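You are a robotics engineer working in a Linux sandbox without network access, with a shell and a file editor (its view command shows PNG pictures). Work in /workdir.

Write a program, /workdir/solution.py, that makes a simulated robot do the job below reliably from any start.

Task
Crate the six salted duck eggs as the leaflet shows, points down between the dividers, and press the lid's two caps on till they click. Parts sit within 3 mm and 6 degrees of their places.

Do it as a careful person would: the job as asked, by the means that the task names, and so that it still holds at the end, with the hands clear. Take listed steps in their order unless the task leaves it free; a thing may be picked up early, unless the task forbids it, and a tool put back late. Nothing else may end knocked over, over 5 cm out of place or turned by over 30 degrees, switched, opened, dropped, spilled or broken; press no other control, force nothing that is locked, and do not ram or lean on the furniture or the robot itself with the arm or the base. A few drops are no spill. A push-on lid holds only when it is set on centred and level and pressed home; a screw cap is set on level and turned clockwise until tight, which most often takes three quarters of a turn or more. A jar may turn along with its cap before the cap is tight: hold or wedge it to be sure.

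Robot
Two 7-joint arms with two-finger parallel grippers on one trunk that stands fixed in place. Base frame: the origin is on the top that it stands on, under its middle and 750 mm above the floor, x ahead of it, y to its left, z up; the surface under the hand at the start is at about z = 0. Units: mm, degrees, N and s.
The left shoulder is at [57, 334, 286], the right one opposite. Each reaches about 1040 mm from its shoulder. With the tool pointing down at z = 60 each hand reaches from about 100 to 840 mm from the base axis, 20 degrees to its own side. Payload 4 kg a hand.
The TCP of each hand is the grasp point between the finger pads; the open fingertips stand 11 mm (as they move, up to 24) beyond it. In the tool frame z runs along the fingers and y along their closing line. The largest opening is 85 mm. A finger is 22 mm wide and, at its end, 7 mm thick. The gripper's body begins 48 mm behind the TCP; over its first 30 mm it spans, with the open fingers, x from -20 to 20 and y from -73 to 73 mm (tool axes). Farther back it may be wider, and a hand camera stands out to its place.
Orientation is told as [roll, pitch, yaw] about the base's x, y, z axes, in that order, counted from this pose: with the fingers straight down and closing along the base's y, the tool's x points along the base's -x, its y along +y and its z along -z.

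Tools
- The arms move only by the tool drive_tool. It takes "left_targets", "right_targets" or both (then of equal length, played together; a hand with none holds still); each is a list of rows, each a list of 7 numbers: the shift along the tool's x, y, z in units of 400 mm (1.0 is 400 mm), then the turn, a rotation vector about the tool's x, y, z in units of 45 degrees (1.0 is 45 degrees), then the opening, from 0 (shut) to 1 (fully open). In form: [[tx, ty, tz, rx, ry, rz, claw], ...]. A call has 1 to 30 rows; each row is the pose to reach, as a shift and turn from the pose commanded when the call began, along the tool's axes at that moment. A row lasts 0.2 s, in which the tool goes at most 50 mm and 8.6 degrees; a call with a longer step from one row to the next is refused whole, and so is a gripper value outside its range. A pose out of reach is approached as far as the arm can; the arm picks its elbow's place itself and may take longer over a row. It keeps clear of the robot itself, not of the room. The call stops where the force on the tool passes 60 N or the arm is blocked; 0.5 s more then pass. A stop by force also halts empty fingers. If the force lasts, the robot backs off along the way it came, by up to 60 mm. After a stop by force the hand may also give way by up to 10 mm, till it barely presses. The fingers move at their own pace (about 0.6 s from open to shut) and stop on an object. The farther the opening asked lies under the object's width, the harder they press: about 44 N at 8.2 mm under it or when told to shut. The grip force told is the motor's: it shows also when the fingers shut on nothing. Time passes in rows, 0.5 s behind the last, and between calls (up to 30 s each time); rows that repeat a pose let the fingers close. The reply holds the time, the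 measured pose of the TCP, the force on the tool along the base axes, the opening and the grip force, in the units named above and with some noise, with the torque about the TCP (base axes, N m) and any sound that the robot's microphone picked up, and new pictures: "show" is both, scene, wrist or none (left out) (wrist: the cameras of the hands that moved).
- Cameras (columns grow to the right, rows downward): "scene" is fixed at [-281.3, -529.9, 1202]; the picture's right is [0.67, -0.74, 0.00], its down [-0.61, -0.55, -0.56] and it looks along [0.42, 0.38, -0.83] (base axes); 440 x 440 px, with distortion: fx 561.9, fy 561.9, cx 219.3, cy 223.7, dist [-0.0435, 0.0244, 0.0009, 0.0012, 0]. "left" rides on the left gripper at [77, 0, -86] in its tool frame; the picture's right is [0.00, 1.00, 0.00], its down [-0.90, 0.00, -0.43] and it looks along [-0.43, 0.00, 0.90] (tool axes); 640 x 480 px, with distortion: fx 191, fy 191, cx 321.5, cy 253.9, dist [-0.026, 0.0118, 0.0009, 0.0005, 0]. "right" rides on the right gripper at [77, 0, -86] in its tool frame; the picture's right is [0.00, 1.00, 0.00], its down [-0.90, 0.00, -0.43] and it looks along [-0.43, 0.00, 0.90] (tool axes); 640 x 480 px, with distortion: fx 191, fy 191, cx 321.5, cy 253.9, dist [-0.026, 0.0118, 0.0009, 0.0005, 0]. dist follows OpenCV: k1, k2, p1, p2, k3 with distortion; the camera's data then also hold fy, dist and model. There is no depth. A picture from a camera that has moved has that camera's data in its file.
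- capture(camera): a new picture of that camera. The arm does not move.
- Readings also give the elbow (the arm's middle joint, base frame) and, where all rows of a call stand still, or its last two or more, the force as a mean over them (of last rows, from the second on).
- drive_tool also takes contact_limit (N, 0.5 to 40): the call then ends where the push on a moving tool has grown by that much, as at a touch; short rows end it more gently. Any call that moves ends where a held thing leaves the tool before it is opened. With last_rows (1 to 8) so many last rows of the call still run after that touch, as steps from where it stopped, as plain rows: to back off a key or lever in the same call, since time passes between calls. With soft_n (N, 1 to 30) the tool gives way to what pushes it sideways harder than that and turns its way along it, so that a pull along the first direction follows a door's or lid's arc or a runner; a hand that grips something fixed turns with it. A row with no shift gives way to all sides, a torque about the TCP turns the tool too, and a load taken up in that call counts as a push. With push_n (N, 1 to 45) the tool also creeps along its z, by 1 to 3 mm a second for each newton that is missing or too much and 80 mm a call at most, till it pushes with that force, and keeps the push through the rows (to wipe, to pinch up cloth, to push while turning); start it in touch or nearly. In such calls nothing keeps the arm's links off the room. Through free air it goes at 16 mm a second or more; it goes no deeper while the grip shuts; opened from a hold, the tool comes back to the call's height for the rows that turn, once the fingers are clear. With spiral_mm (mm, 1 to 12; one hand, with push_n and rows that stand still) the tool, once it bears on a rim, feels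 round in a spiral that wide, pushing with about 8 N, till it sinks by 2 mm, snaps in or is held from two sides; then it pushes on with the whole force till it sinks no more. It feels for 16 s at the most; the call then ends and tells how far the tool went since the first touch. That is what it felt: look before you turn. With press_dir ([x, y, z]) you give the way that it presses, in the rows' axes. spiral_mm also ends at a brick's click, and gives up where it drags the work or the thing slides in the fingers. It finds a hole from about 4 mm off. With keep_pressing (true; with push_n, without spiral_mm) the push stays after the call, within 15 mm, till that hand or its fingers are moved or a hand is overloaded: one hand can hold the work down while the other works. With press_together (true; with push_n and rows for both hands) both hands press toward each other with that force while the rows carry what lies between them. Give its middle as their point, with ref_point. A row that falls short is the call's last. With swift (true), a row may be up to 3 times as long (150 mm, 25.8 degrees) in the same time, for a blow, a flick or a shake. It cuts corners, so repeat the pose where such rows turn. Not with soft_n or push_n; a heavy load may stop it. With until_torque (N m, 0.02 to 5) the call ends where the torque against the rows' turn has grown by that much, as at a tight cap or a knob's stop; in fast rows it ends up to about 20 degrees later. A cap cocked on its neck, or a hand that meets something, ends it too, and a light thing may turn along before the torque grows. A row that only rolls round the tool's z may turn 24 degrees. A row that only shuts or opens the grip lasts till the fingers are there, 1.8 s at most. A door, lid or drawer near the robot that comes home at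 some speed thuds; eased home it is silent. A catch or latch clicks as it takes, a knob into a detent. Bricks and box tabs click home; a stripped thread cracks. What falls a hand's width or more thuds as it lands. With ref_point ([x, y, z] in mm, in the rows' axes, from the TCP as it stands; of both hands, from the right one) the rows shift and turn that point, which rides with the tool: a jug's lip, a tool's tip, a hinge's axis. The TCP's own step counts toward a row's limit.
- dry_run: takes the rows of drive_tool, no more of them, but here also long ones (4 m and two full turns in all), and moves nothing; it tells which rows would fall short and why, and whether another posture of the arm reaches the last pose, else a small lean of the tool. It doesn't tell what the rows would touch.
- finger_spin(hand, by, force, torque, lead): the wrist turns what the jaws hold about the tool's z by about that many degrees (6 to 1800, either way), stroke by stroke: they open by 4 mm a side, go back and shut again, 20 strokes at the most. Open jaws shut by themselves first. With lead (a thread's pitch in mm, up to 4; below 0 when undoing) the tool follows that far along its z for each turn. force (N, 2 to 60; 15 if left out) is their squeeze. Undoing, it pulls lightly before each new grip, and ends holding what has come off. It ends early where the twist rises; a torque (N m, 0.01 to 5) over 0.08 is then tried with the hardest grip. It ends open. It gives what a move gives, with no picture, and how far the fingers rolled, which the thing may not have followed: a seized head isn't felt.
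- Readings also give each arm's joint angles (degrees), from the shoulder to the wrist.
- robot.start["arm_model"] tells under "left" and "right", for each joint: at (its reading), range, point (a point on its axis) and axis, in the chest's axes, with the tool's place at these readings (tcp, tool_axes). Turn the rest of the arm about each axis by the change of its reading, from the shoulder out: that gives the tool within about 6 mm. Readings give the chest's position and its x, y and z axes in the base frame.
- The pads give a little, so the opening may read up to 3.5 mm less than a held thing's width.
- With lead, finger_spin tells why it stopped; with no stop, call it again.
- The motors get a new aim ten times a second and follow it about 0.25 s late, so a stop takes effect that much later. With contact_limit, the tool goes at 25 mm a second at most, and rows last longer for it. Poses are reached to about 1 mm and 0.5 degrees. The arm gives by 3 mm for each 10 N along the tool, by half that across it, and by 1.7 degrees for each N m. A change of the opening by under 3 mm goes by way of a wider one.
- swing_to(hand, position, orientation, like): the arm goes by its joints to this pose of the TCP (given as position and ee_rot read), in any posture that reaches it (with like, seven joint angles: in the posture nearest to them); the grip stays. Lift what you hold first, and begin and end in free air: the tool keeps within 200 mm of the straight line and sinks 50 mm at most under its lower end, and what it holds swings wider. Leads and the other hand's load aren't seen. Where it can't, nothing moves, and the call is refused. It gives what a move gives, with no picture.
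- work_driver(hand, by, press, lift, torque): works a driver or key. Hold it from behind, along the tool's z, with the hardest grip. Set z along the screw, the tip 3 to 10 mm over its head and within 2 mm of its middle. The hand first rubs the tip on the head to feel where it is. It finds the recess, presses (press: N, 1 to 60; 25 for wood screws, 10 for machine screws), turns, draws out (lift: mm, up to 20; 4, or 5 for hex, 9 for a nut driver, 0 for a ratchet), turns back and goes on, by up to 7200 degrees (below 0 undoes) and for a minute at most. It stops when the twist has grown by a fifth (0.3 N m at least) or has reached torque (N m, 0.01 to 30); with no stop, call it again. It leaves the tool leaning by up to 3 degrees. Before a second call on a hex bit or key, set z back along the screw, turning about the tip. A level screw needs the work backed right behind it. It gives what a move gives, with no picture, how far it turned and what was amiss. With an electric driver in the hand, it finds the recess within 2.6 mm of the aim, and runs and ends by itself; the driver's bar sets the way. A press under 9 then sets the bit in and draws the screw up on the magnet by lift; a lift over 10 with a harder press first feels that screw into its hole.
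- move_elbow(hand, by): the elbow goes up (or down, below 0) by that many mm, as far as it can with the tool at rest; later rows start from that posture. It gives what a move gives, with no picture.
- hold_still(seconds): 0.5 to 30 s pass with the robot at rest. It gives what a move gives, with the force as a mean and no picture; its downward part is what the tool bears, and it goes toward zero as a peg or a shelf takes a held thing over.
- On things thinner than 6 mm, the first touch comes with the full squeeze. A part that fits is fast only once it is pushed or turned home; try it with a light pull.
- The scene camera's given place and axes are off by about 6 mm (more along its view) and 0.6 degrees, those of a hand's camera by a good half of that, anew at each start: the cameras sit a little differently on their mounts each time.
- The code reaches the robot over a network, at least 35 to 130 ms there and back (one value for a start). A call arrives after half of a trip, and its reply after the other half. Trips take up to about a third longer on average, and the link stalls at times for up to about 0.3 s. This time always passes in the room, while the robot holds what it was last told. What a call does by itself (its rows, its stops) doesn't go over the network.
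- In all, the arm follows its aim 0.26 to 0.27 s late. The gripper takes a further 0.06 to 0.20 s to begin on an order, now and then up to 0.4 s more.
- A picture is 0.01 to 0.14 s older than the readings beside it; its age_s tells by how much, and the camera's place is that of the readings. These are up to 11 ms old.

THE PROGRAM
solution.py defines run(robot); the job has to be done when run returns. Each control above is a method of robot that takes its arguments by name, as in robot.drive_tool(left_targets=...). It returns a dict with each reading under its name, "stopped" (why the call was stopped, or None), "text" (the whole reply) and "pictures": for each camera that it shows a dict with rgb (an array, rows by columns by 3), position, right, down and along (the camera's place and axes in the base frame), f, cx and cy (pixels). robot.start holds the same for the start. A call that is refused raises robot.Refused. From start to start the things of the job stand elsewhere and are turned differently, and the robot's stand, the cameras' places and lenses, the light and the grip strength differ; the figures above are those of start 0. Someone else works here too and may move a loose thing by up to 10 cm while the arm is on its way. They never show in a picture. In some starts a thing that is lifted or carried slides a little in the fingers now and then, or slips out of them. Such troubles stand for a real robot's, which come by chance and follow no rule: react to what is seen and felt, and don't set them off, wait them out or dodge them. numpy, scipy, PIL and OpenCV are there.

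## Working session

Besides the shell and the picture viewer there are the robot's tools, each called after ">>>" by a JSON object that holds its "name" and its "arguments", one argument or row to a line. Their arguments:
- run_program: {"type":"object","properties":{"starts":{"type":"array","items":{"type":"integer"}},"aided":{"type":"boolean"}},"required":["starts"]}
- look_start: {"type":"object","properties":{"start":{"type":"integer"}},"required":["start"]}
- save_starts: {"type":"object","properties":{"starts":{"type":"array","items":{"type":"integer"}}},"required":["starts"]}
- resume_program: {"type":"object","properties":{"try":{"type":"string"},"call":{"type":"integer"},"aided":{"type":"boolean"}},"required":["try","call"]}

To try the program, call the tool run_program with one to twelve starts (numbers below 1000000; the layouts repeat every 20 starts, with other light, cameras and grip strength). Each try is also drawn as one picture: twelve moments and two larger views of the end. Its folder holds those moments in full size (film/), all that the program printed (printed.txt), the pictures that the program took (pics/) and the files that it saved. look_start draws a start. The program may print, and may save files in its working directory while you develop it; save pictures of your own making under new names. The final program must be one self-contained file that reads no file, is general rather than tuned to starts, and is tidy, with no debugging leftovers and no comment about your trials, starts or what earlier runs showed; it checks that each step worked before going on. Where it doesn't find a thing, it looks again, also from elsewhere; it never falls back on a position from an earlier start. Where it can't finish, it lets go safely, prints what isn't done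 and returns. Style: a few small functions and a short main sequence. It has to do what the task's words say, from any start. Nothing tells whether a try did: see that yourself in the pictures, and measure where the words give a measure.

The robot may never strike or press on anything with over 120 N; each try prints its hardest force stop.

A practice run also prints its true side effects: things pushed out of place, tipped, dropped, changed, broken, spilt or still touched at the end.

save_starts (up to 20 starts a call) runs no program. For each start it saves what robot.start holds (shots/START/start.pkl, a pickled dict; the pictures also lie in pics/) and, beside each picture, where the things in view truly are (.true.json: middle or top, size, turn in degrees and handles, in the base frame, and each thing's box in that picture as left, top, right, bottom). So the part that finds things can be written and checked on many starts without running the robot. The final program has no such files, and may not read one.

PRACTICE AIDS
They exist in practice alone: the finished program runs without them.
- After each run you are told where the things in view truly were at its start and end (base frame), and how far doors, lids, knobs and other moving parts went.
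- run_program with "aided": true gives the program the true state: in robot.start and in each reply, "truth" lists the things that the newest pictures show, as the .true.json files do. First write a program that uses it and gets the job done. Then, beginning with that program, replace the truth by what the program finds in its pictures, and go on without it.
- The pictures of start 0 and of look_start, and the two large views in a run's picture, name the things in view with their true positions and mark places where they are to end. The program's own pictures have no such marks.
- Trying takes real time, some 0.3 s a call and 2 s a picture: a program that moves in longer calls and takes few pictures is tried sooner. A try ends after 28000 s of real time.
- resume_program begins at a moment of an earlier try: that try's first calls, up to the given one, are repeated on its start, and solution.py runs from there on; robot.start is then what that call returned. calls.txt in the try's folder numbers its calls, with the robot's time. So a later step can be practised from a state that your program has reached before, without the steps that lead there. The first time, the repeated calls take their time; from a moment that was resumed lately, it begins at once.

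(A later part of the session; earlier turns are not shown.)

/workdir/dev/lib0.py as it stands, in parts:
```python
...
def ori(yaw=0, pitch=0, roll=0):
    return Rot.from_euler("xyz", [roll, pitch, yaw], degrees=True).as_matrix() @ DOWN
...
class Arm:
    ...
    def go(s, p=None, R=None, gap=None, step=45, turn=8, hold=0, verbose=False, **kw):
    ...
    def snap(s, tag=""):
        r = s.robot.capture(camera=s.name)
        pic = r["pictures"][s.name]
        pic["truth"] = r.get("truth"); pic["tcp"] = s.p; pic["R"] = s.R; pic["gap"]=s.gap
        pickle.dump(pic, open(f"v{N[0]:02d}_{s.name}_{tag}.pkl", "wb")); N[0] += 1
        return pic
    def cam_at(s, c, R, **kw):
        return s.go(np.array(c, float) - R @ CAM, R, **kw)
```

>>> {"name": "run_program", "arguments": {
  "starts": [0],
  "aided": true
}}

```text
start 0: the program ran to its end; ended at 28 s after 33 calls; force stops 0; side effects: none; picture: runs/003_start0/film.png
truly, at the start (base frame, mm): egg crate middle [281.0, 41.0, 51.0], turned -94.0 degrees; salted duck egg middle [225.0, 384.0, 40.0], turned -94.0 degrees; salted duck egg middle [219.0, 284.0, 40.0], turned -94.0 degrees; salted duck egg middle [310.0, 378.0, 40.0], turned -94.0 degrees; salted duck egg middle [303.0, 279.0, 40.0], turned -94.0 degrees; salted duck egg middle [395.0, 373.0, 40.0], turned -94.0 degrees; salted duck egg middle [388.0, 273.0, 40.0], turned -94.0 degrees; long divider middle [255.0, -205.0, 29.0], turned -90.0 degrees; short divider middle [200.0, -179.0, 29.0], turned 0.0 degrees; short divider middle [200.0, -311.0, 29.0], turned 0.0 degrees; slatted lid middle [400.0, -245.0, 43.0], turned -90.0 degrees; post cap middle [250.0, -330.0, 18.0], turned -90.0 degrees; post cap middle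 [295.0, -355.0, 18.0], turned -90.0 degrees; egg crate leaflet middle [596.0, 59.0, 133.0], turned -90.0 degrees; egg board middle [322.0, 328.0, 15.0], turned -94.0 degrees; crate parts board middle [330.0, -245.0, 15.0], turned -90.0 degrees
truly, at the end (base frame, mm): egg crate middle [281.0, 41.0, 51.0], turned -94.0 degrees; salted duck egg middle [225.0, 384.0, 40.0], turned -94.0 degrees; salted duck egg middle [219.0, 284.0, 40.0], turned -94.0 degrees; salted duck egg middle [310.0, 378.0, 40.0], turned -94.0 degrees; salted duck egg middle [303.0, 279.0, 40.0], turned -94.0 degrees; salted duck egg middle [395.0, 373.0, 40.0], turned -94.0 degrees; salted duck egg middle [388.0, 273.0, 40.0], turned -94.0 degrees; long divider middle [255.0, -205.0, 29.0], turned -90.0 degrees; short divider middle [200.0, -179.0, 29.0], turned 0.0 degrees; short divider middle [200.0, -311.0, 29.0], turned 0.0 degrees; slatted lid middle [400.0, -245.0, 43.0], turned -90.0 degrees; post cap middle [250.0, -330.0, 18.0], turned -90.0 degrees; post cap middle [295.0, -355.0, 18.0], turned -90.0 degrees; egg board middle [322.0, 328.0, 15.0], turned -94.0 degrees; crate parts board middle [330.0, -245.0, 15.0], turned -90.0 degrees; egg crate leaflet middle [596.0, 59.0, 133.0], turned -90.0 degrees
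ap 85.3 0.0 stop None [-21, 19, -55, 114, 67, 35, 100]
left t=3.0 want [534.3 200.  173.6] got [534.2 199.8 174.5] [0.0, -40.0, -0.1] F [-0.2 -0.5 -0.2] gap 85.3 0.0 stop None [-11, 28, -48, 128, 103, 37, 61]
left t=5.3 want [564.3 100.  273.6] got [565.1 101.6 276.5] [0.0, -39.9, 0.0] F [1.1 0.6 0.6] gap 85.3 0.0 stop None [-1, 25, -53, 105, 71, 49, 90]
left t=6.5 want [534.3 100.  173.6] got [534.8 101.5 176.1] [0.1, -40.0, -0.1] F [0.3 0.5 0. ] gap 85.3 0.1 stop None [6, 33, -46, 118, 92, 47, 63]
left t=8.0 want [564.3  10.  273.6] got [564.3  12.2 273.3] [0.1, -39.7, -0.1] F [ 0.9 -0.2 -1.1] gap 85.3 0.0 stop None [13, 33, -50, 95, 72, 59, 87]
left t=9.5 want [534.3  10.  173.6] got [535.3  10.7 174.2] [0.0, -40.0, -0.1] F [ 1.  -1.  -0.1] gap 85.3 0.1 stop None [19, 39, -44, 106, 86, 55, 65]
left t=11.9 want [377.  41. 204.] got [376.   42.4 204.6] [-0.1, -0.2, -0.2] F [ 0.3 -0.1 -0.6] gap 85.3 0.0 stop None [0, 39, -69, 97, 39, 70, 100]
left t=13.4 want [313.5  41.  124.2] got [313.8  40.5 124.9] [0.2, 25.5, 0.3] F [-0.5 -0.3  0.2] gap 85.3 0.1 stop None [1, 57, -67, 94, 30, 73, 105]
left t=15.0 want [290.8  41.  118.7] got [290.7  40.7 119.4] [-0.1, -10.0, 0.2] F [0.4 0.4 0.5] gap 85.3 0.0 stop None [17, 34, -57, 121, 53, 49, 70]
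left t=17.1 want [337. 328. 154.] got [337.2 328.5 154.6] [-0.4, 0.0, -0.2] F [-0.7  0.7 -0.8] gap 85.3 0.1 stop None [-58, 35, -84, 127, 43, 56, 129]
left t=18.5 want [361.8 328.  125.5] got [361.1 326.4 125.5] [0.0, -19.9, -0.1] F [-0.5 -0.2  0.2] gap 85.3 0.2 stop None [-53, 21, -66, 145, 77, 22, 99]
right t=20.2 want [564.3 -90.  273.6] got [563.2 -90.7 273.4] [0.0, -39.8, 0.0] F [ 0.6  0.4 -0.3] gap 85.1 0.0 stop None [166, -37, 102, 107, 82, 65, 85]
right t=21.4 want [534.3 -90.  173.6] got [534.5 -90.8 172.9] [0.2, -40.0, -0.1] F [0.2 1.6 0.5] gap 85.1 0.1 stop None [173, -44, 112, 120, 98, 64, 63]
right t=23.3 want [ 357. -245.  174.] got [ 356.1 -244.5  171.9] [0.2, -0.3, 0.2] F [-1.3 -0.4  0.3] gap 85.1 0.1 stop None [135, -46, 84, 124, 50, 70, 105]
right t=24.7 want [ 447. -245.  114.] got [ 445.6 -243.4  112.4] [0.0, 0.1, 0.2] F [-0.5  0.1  0. ] gap 85.1 0.0 stop None [143, -56, 98, 113, 61, 70, 110]
right t=26.2 want [ 386.1 -245.   124.6] got [ 388.2 -244.8  124. ] [0.2, -23.7, -0.2] F [ 0.5 -0.2  0.4] gap 85.1 0.1 stop None [142, -34, 100, 145, 89, 46, 68]
right t=27.7 want [ 277. -245.  114.] got [ 279.3 -243.4  114.9] [0.1, 1.2, 0.0] F [-0.5 -0.2 -0.6] gap 85.1 0.1 stop None [139, -42, 90, 140, 54, 55, 93]
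```

```bash
cd /workdir; ls runs/003_start0 runs/003_start0/*/; head -c 2500 runs/003_start0/printed.txt | cut -c1-900; grep -v "^left\|^right" runs/003_start0/printed.txt | cut -c1-600; cat runs/003_start0/calls.txt | head
```

```text
runs/003_start0:
calls.txt
film
film.png
pics
printed.txt
solution.py
v00_left_leaf.pkl
v01_left_leaf.pkl
v02_left_leaf.pkl
v03_left_leaf.pkl
v04_left_leaf.pkl
v05_left_leaf.pkl
v06_left_crate.pkl
v07_left_crate.pkl
v08_left_eggs.pkl
v09_left_eggs.pkl
v10_right_leaf.pkl
v11_right_leaf.pkl
v12_right_parts.pkl
v13_right_lid.pkl
v14_right_lid.pkl
v15_right_div.pkl

runs/003_start0/film/:
00_0s.png
01_0s.png
02_5s.png
03_5s.png
04_12s.png
05_12s.png
06_17s.png
07_17s.png
08_23s.png
09_23s.png
10_28s.png
11_28s.png

runs/003_start0/pics/:
000_left.json
000_left.png
000_right.json
000_right.png
000_scene.json
000_scene.png
002_left.json
002_left.png
004_left.json
004_left.png
007_left.json
007_left.png
009_left.json
009_left.png
011_left.json
011_left.png
013_left.json
013_left.png
017_left.json
017_left.png
019_left.json
019_left.png
022_left.json
022_left.png
024_left.json
024_left.png
026_right.json
026_right.png
028_right.json
028_right.png
031_right.json
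031_right.png
033_right.json
033_right.png
035_right.json
035_right.png
037_right.json
037_right.png
dict_keys(['stopped', 'text', 't', 'left_position', 'left_ee_rot', 'left_contact_force', 'left_torque', 'left_finger_gap', 'left_finger_force', 'left_joint angles', 'left_elbow', 'right_position', 'right_ee_rot', 'right_contact_force', 'right_torque', 'right_finger_gap', 'right_finger_force', 'right_joint angles', 'right_elbow', 'chest position', 'chest axes', 'truth', 'pictures', 'arm_model'])
[{'name': 'egg crate', 'centre': [281.0, 41.0, 51.0], 'size': [220.0, 130.0, 101.0], 'yaw': -94.0, 'tilt': 0, 'foot_top_z': [0.0, 101.0]}, {'name': 'salted duck egg', 'centre': [225.0, 384.0, 40.0], 'size': [45.0, 45.0, 62.0], 'yaw': -94.0, 'tilt': 0, 'foot_top_z': [9.0, 71.0]}, {'name': 'salted duck egg', 'centre': [219.0, 284.0, 40.0], 'size': [45.0, 45.0, 62.0], 'yaw': -94.0, 'tilt': 0, 'foot_top_z': [9.0, 71.0]}, {'name': 'salted duck egg', 'centre': [310.0, 378.0, 40.0], 'size': [45.0, 45.0, 62.0], 'yaw': -94.0, 'tilt': 0, 'foot_top_z': [9.0, 71.0]}, {'name': 'salted duck egg', 'centre': [303.0, 279.0, 40.0], 'size': [45.0, 45.0, 62.0], 'yaw': -94.0, 'tilt': 0, 'foot_top_z': [9.0, 71.0]}, {'name': 'salted duck egg', 'centre': [395.0, 373.0, 40.0], 'size': [45.0, 45.0, 62.0], 'yaw': -94.0, 'tilt': 0, 'foot_top_z': [9.0, 71.0]}, {'name': 'salted duck egg', 'centre': [388.0, 273.0, 40.
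dict_keys(['stopped', 'text', 't', 'left_position', 'left_ee_rot', 'left_contact_force', 'left_torque', 'left_finger_gap', 'left_finger_force', 'left_joint angles', 'left_elbow', 'right_position', 'right_ee_rot', 'right_contact_force', 'right_torque', 'right_finger_gap', 'right_finger_force', 'right_joint angles', 'right_elbow', 'chest position', 'chest axes', 'truth', 'pictures', 'arm_model'])
[{'name': 'egg crate', 'centre': [281.0, 41.0, 51.0], 'size': [220.0, 130.0, 101.0], 'yaw': -94.0, 'tilt': 0, 'foot_top_z': [0.0, 101.0]}, {'name': 'salted duck egg', 'centre': [225.0, 384.0, 40.0], 'size': [45.0, 45.0, 62.0], 'yaw': -94.0, 'tilt': 0, 'foot_top_z': [9.0, 71.0]}, {'name': 'salted duck egg', 'centre': [219.0, 284.0, 40.0], 'size': [45.0, 45.0, 62.0], 'yaw': -94.0, 'tilt': 0, 'foot_top_z': [9.0, 71.0]}, {'name': 'salted duck egg', 'centre': [310.0, 378.0, 40.0], 'size': [45.0, 45.0, 62.0], 'yaw': -94.0, 'tilt': 0, 'foot_top_z': [9.0, 71.0]}, {'name': 'salted duck egg', 'centre': 
['Refused', 'start']
1 1.7 s drive_tool
2 1.7 s capture
3 3.0 s drive_tool
4 3.1 s capture
5 5.3 s drive_tool
6 5.3 s capture
7 6.5 s drive_tool
8 6.6 s capture
9 8.0 s drive_tool
10 8.0 s capture
```

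View /workdir/runs/003_start0/film.png

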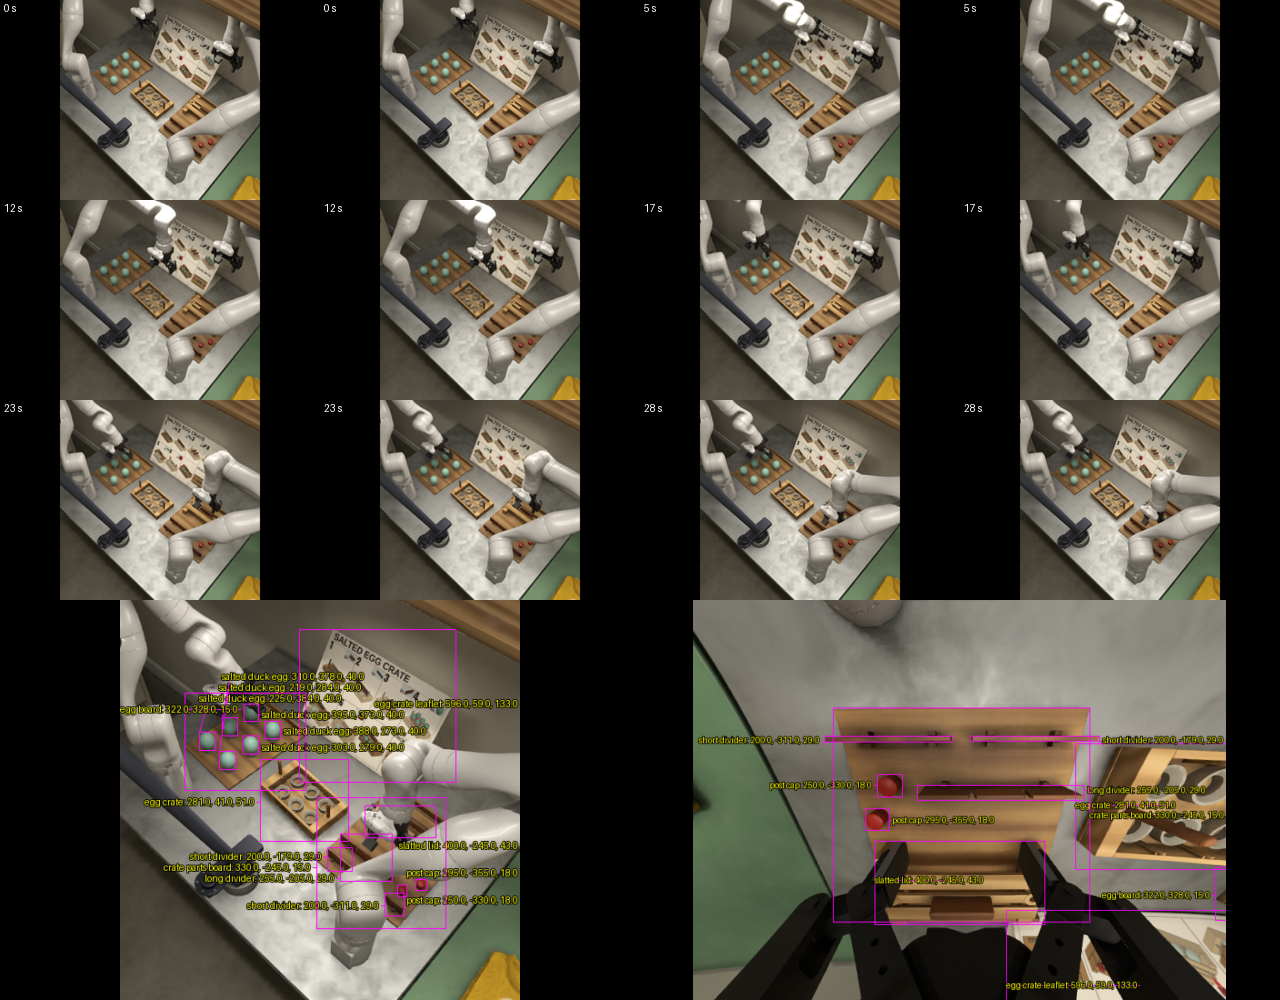

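```bash
cd /workdir; cat > dev/mont.py <<'EOF'
import sys,cv2,numpy as np,pickle
# mont.py out cols scale rot files...
out,cols,scale,rot=sys.argv[1],int(sys.argv[2]),float(sys.argv[3]),int(sys.argv[4])
ims=[]
for f in sys.argv[5:]:
    crop=None
    if '@' in f: f,c=f.split('@'); crop=list(map(int,c.split(',')))
    im=cv2.imread(f) if f.endswith('png') or f.endswith('jpg') else pickle.load(open(f,'rb'))['rgb'][:,:,::-1]
    if crop: im=im[crop[1]:crop[3],crop[0]:crop[2]]
    if rot: im=im[::-1,::-1]
    im=cv2.resize(np.ascontiguousarray(im),None,fx=scale,fy=scale,interpolation=cv2.INTER_CUBIC if scale>1 else cv2.INTER_AREA)
    cv2.putText(im,'/'.join(f.split('/')[-3:])[-48:],(3,12),0,0.42,(0,255,255),1)
    ims.append(im)
H=max(i.shape[0] for i in ims);W=max(i.shape[1] for i in ims)
ims=[cv2.copyMakeBorder(i,0,H-i.shape[0],0,W-i.shape[1],0) for i in ims]
while len(ims)%cols: ims.append(np.zeros_like(ims[0]))
cv2.imwrite(out,np.vstack([np.hstack(ims[i:i+cols]) for i in range(0,len(ims),cols)]))
EOF
R=runs/003_start0; python3 dev/mont.py pics/leaf.png 2 1.4 1 $R/v00* $R/v04* $R/v01* $R/v05*;  python3 dev/mont.py pics/crate.png 2 1.4 1 $R/v06* $R/v07* $R/v08* $R/v09*; python3 dev/mont.py pics/parts.png 2 1.4 1 $R/v12* $R/v13* $R/v14* $R/v15*
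```

```text
(no output)
```

View /workdir/pics/leaf.png

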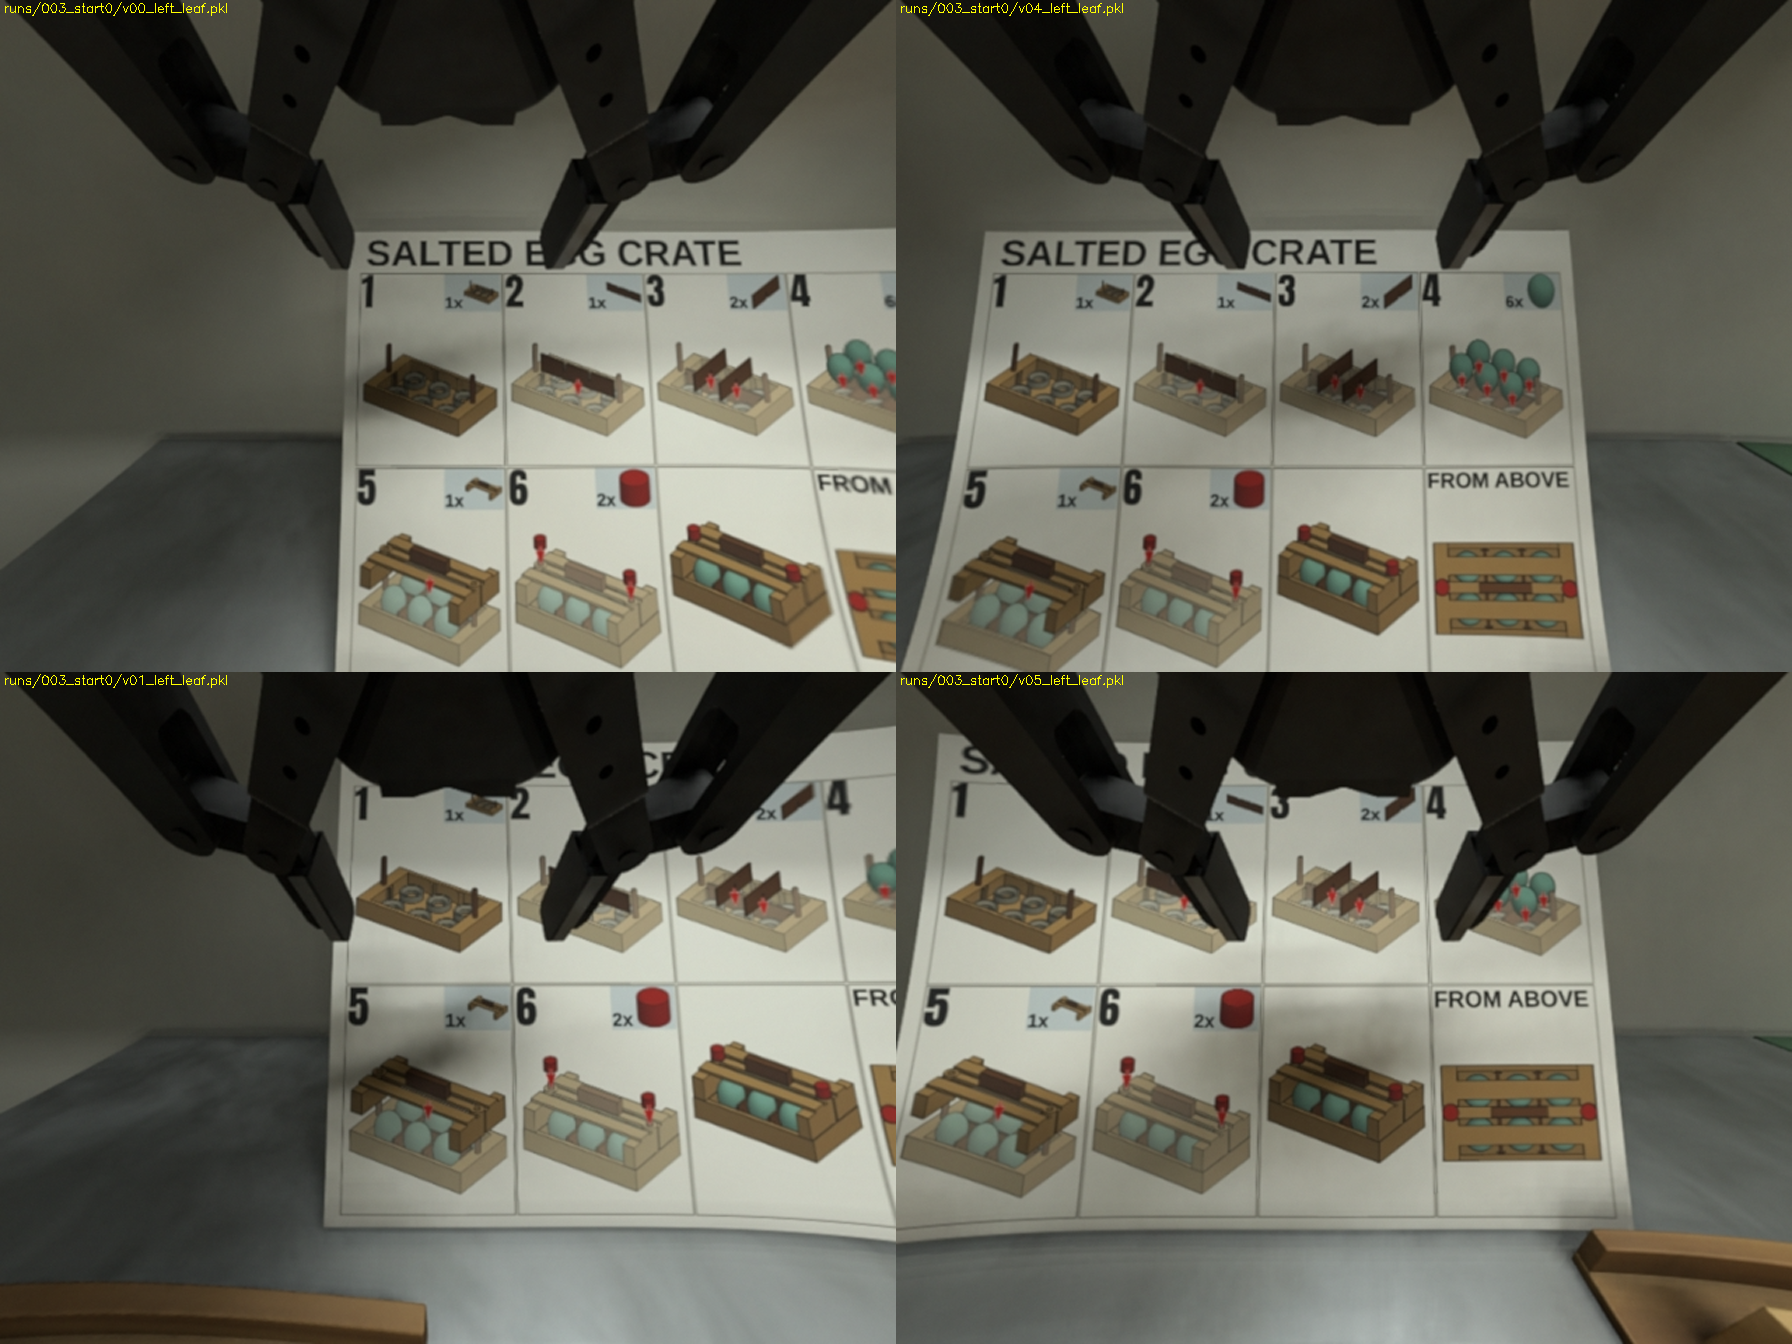

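View /workdir/pics/crate.png

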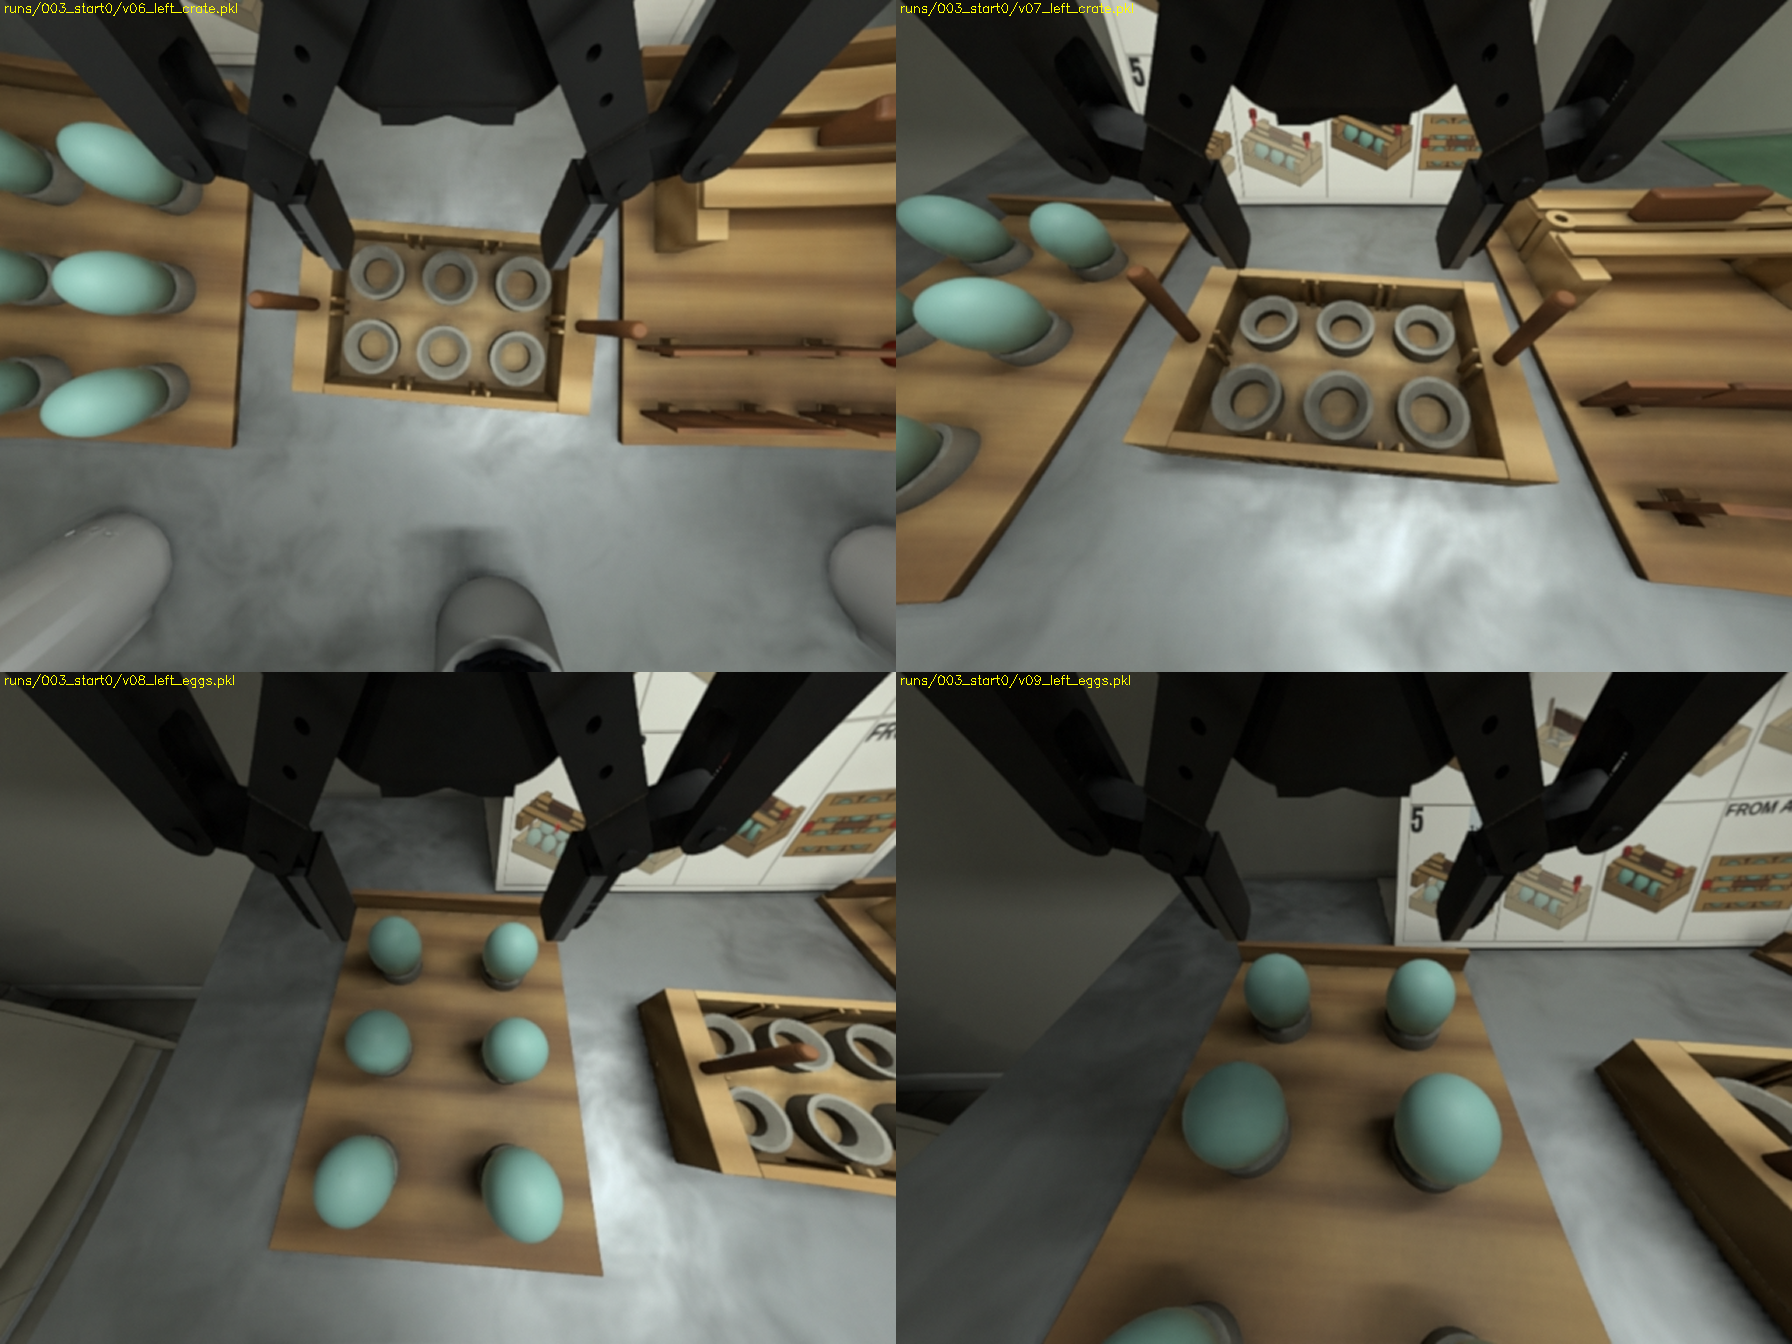

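View /workdir/pics/parts.png

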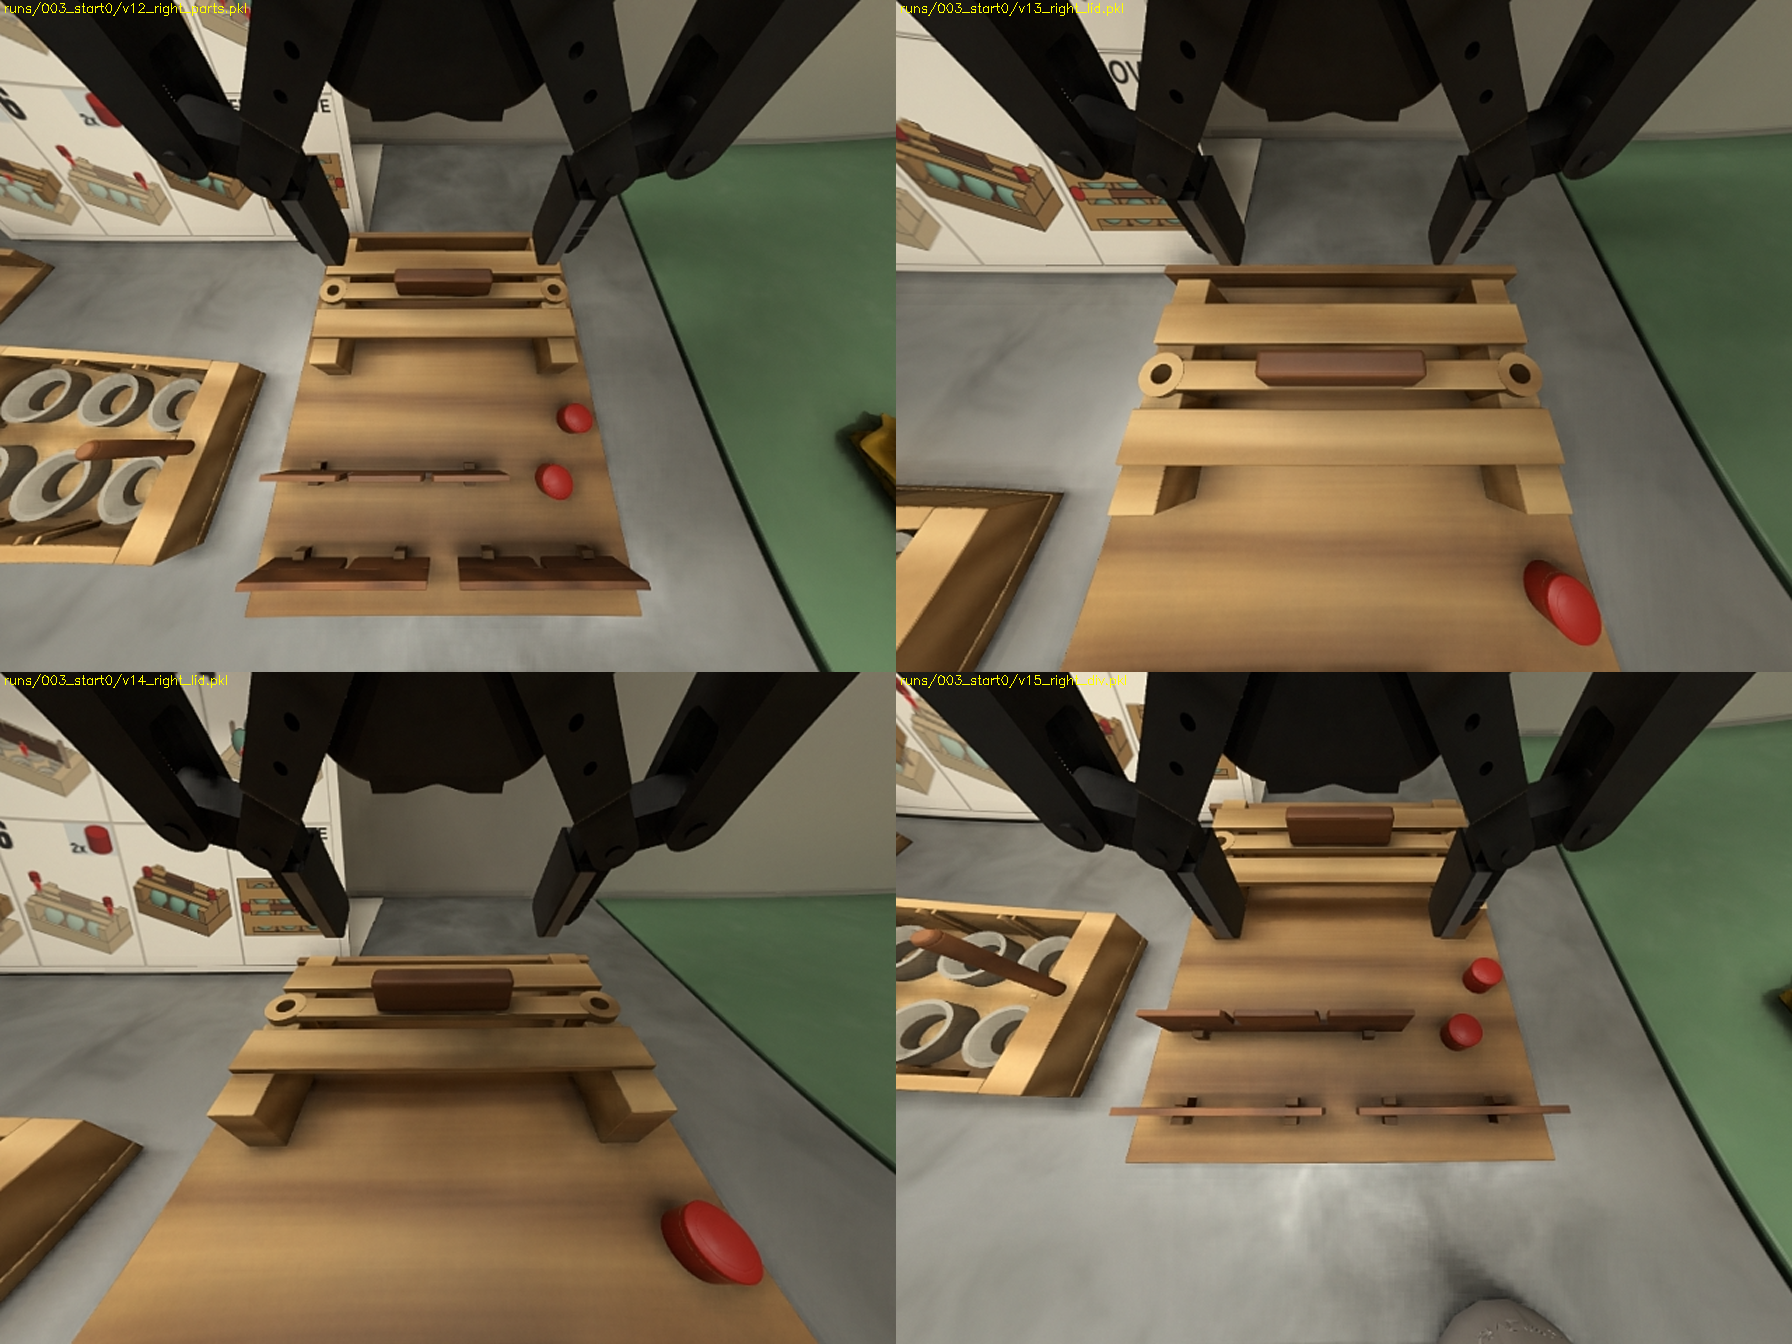

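```bash
cd /workdir; cat dev/lib0.py > solution.py; cat >> solution.py <<'EOF'
def dry(A, p, R):
    d = A.cR.T @ (np.array(p) - A.cp); rv = Rot.from_matrix(A.cR.T @ R).as_rotvec(degrees=True)
    r = A.robot.dry_run(**{A.name+"_targets": [[*map(float, d/400), *map(float, rv/45), 0.25]]})
    print("DRY", p, {k: v for k, v in r.items() if k != "pictures"})
def view(A, c, R, tag):
    A.cam_at(c, R, hold=3); A.snap(tag)
def run(robot):
    L, Rr = Arm(robot, "left"), Arm(robot, "right")
    L.go([420, 420, 260])
    C = np.array([281, 41, 0.])
    for yaw in (0, -45, -90, -135, -180):
        R = ori(yaw)
        Rr.go(C + [0, 0, 135] - R[:, 0]*30, R, hold=3); Rr.snap("crate")
    R = ori(-184); Rr.go(C + [0, 0, 75] - R[:, 0]*60, R, hold=3); Rr.snap("crate")
    Rr.go(C + [0, 0, 135]); R = ori(-94); Rr.go(C + [0, 0, 135], R)
    Rr.go(C + [0, 0, 75] - R[:, 0]*60, R, hold=3); Rr.snap("crate")
    Rr.go(C + [0, 0, 75] - R[:, 0]*135, R, hold=3); Rr.snap("crate")
    Rr.go(C + [0, 0, 135] - R[:, 0]*135); R = ori(-4); Rr.go(C + [0, 0, 135], R)
    Rr.go(C + [0, 0, 65] - R[:, 0]*0, R, hold=3); Rr.snap("crate")
    Rr.go(C + [0, 0, 65] - R[:, 0]*77, R, hold=3); Rr.snap("crate")
    Rr.go(C + [0, 0, 65] - R[:, 0]*110, R, hold=3)
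    Rr.go(C + [0, 0, 30] - R[:, 0]*110, R, hold=3); Rr.snap("crate")
    Rr.go(C + [110, 0, 160])
    Rr.go([400, -150, 160], ori(-90), hold=3); Rr.snap("lid")
    Rr.go([400, -225, 100], ori(-90), hold=3); Rr.snap("lid")
    Rr.go([400, -80, 100], ori(-90), hold=3)
    Rr.go([420, -80, 60], ori(-90, -25), hold=3); Rr.snap("lid")
    Rr.go([400, -150, 160], ori(-90))
    for p in ([200, -311, 45], [200, -179, 45], [176, -329, 45], [161, -361, 45]):
        for a in (0, 25, 40, -25):
            print("lean", a); dry(Rr, p, ori(-90, a))
    Rr.go([300, -245, 130], ori(-90), hold=3); Rr.snap("div")
    Rr.go([300, -245, 130], ori(-180), hold=3); Rr.snap("div")
    Rr.go([290, -245, 75], ori(-180, -20), hold=3); Rr.snap("div")
    Rr.go([330, -245, 160], ori(-90)); Rr.go([330, -245, 160], ori(0))
    Rr.go([305, -245, 50], ori(0), hold=3); Rr.snap("lid")
    # eggs from the side
    L.go([400, 200, 200], ori(86)); L.go([385, 195, 70], ori(86, -35), hold=3); L.snap("eggs")
    L.go([385, 195, 150], ori(86)); L.go([388, 273, 100], ori(86), hold=3); L.snap("eggs")
    for g in (60, 45, 20, 0):
        L.go([388, 273, 120], ori(86), gap=g, hold=3); L.snap("grip")
    for yaw in (0, 45, 90, 135, 180):
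        R = ori(yaw)
        L.go(C + [0, 0, 145] - R[:, 0]*30, R, gap=85, hold=3); L.snap("crate")
EOF
```

```text
(no output)
```

>>> {"name": "run_program", "arguments": {
  "starts": [0],
  "aided": true
}}

```text
start 0: the program ran to its end; ended at 75 s after 87 calls; force stops 0; side effects: none; picture: runs/004_start0/film.png
truly, at the start (base frame, mm): egg crate middle [281.0, 41.0, 51.0], turned -94.0 degrees; salted duck egg middle [225.0, 384.0, 40.0], turned -94.0 degrees; salted duck egg middle [219.0, 284.0, 40.0], turned -94.0 degrees; salted duck egg middle [310.0, 378.0, 40.0], turned -94.0 degrees; salted duck egg middle [303.0, 279.0, 40.0], turned -94.0 degrees; salted duck egg middle [395.0, 373.0, 40.0], turned -94.0 degrees; salted duck egg middle [388.0, 273.0, 40.0], turned -94.0 degrees; long divider middle [255.0, -205.0, 29.0], turned -90.0 degrees; short divider middle [200.0, -179.0, 29.0], turned 0.0 degrees; short divider middle [200.0, -311.0, 29.0], turned 0.0 degrees; slatted lid middle [400.0, -245.0, 43.0], turned -90.0 degrees; post cap middle [250.0, -330.0, 18.0], turned -90.0 degrees; post cap middle [295.0, -355.0, 18.0], turned -90.0 degrees; egg crate leaflet middle [596.0, 59.0, 133.0], turned -90.0 degrees; egg board middle [322.0, 328.0, 15.0], turned -94.0 degrees; crate parts board middle [330.0, -245.0, 15.0], turned -90.0 degrees
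truly, at the end (base frame, mm): egg crate middle [281.0, 41.0, 51.0], turned -94.0 degrees; salted duck egg middle [225.0, 384.0, 40.0], turned -94.0 degrees; salted duck egg middle [219.0, 284.0, 40.0], turned -94.0 degrees; salted duck egg middle [310.0, 378.0, 40.0], turned -94.0 degrees; salted duck egg middle [303.0, 279.0, 40.0], turned -94.0 degrees; salted duck egg middle [395.0, 373.0, 40.0], turned -94.0 degrees; salted duck egg middle [388.0, 273.0, 40.0], turned -94.0 degrees; long divider middle [255.0, -205.0, 29.0], turned -90.0 degrees; short divider middle [200.0, -179.0, 29.0], turned 0.0 degrees; short divider middle [200.0, -311.0, 29.0], turned 0.0 degrees; slatted lid middle [400.0, -245.0, 43.0], turned -90.0 degrees; post cap middle [250.0, -330.0, 18.0], turned -90.0 degrees; post cap middle [295.0, -355.0, 18.0], turned -90.0 degrees; crate parts board middle [330.0, -245.0, 15.0], turned -90.0 degrees; egg board middle [322.0, 328.0, 15.0], turned -94.0 degrees; egg crate leaflet middle [596.0, 59.0, 133.0], turned -90.0 degrees
, 179.9] F [-0.3 -0.5 -0.1] gap 85.1 0.1 stop None [144, -63, 99, 126, 51, 70, -77]
right t=40.1 want [ 330. -245.  160.] got [ 330.1 -245.6  160.1] [0.4, -0.1, -90.1] F [-0.8 -0.2  0.5] gap 85.1 0.0 stop None [143, -67, 66, 129, 58, 92, -7]
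right t=43.1 want [ 330. -245.  160.] got [ 329.7 -245.1  161. ] [0.1, -0.2, 0.2] F [-1.  -0.5 -0.5] gap 85.1 0.1 stop None [144, -71, 63, 129, 58, 96, 79]
right t=44.9 want [ 305. -245.   50.] got [ 303.  -244.7   50.3] [-0.1, -0.2, -0.1] F [0.  0.1 0.2] gap 85.1 0.0 stop None [149, -82, 78, 142, 76, 90, 67]
left t=47.9 want [400. 200. 200.] got [401.8 198.8 200.5] [0.0, 0.0, 86.0] F [-0.4 -0.5  1. ] gap 85.3 0.0 stop None [-17, 22, -50, 109, 20, 57, 51]
left t=50.9 want [385. 195.  70.] got [385.2 194.8  69.7] [0.0, -34.9, 85.9] F [ 0.2 -0.3  0. ] gap 85.3 0.1 stop None [25, 47, -29, 106, 46, 70, 10]
left t=52.5 want [385. 195. 150.] got [384.8 195.8 150.6] [-0.1, -0.2, 86.0] F [-1.   0.4  0.1] gap 85.3 0.0 stop None [-14, 26, -49, 116, 27, 49, 43]
left t=54.3 want [388. 273. 100.] got [385.7 272.   99.2] [0.1, -0.2, 86.1] F [ 0.1 -1.  -0.3] gap 85.3 0.1 stop None [-22, 30, -43, 123, 34, 38, 48]
left t=55.8 want [388. 273. 120.] got [387.1 271.8 120.2] [0.1, -0.2, 86.1] F [-1.3  0.  -0.5] gap 60.4 0.0 stop None [-24, 27, -46, 121, 30, 42, 51]
left t=57.5 want [388. 273. 120.] got [387.1 271.8 120.1] [0.1, -0.2, 86.1] F [ 1.2 -0.1  1.1] gap 45.3 0.0 stop None [-24, 27, -46, 122, 30, 42, 51]
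left t=59.3 want [388. 273. 120.] got [387.1 271.8 120.1] [0.1, -0.2, 86.1] F [ 0.2 -0.6  0.2] gap 20.4 0.1 stop None [-24, 27, -46, 122, 30, 42, 51]
left t=61.2 want [388. 273. 120.] got [387.  271.8 120.1] [0.1, -0.2, 86.1] F [ 0.4 -0.3  1. ] gap 0.2 32.1 stop None [-24, 28, -46, 122, 30, 42, 51]
left t=64.6 want [311.  41. 145.] got [310.7  41.2 145.4] [0.1, 0.0, 0.0] F [-0.2  0.6 -0.2] gap 85.0 0.0 stop None [5, 40, -67, 110, 43, 59, 87]
left t=67.1 want [302.2  62.2 145. ] got [302.3  62.2 145.8] [0.2, -0.2, 45.0] F [ 0.2 -1.   0.1] gap 85.0 0.1 stop None [7, 32, -57, 114, 34, 52, 51]
left t=69.5 want [281.  71. 145.] got [281.   70.1 144.8] [0.0, -0.1, 90.1] F [-0.6 -0.1  0.7] gap 85.0 0.1 stop None [15, 24, -45, 118, 24, 46, 14]
left t=72.0 want [259.8  62.2 145. ] got [260.1  62.  144.7] [0.2, -0.2, 135.1] F [ 0.6 -0.8  0.2] gap 85.0 0.1 stop None [26, 20, -33, 119, 15, 43, -24]
left t=74.5 want [251.  41. 145.] got [251.1  40.8 144.9] [0.1, 0.0, 179.9] F [0.3 0.9 0.4] gap 85.0 0.0 stop None [39, 20, -21, 118, 10, 43, -67]
```

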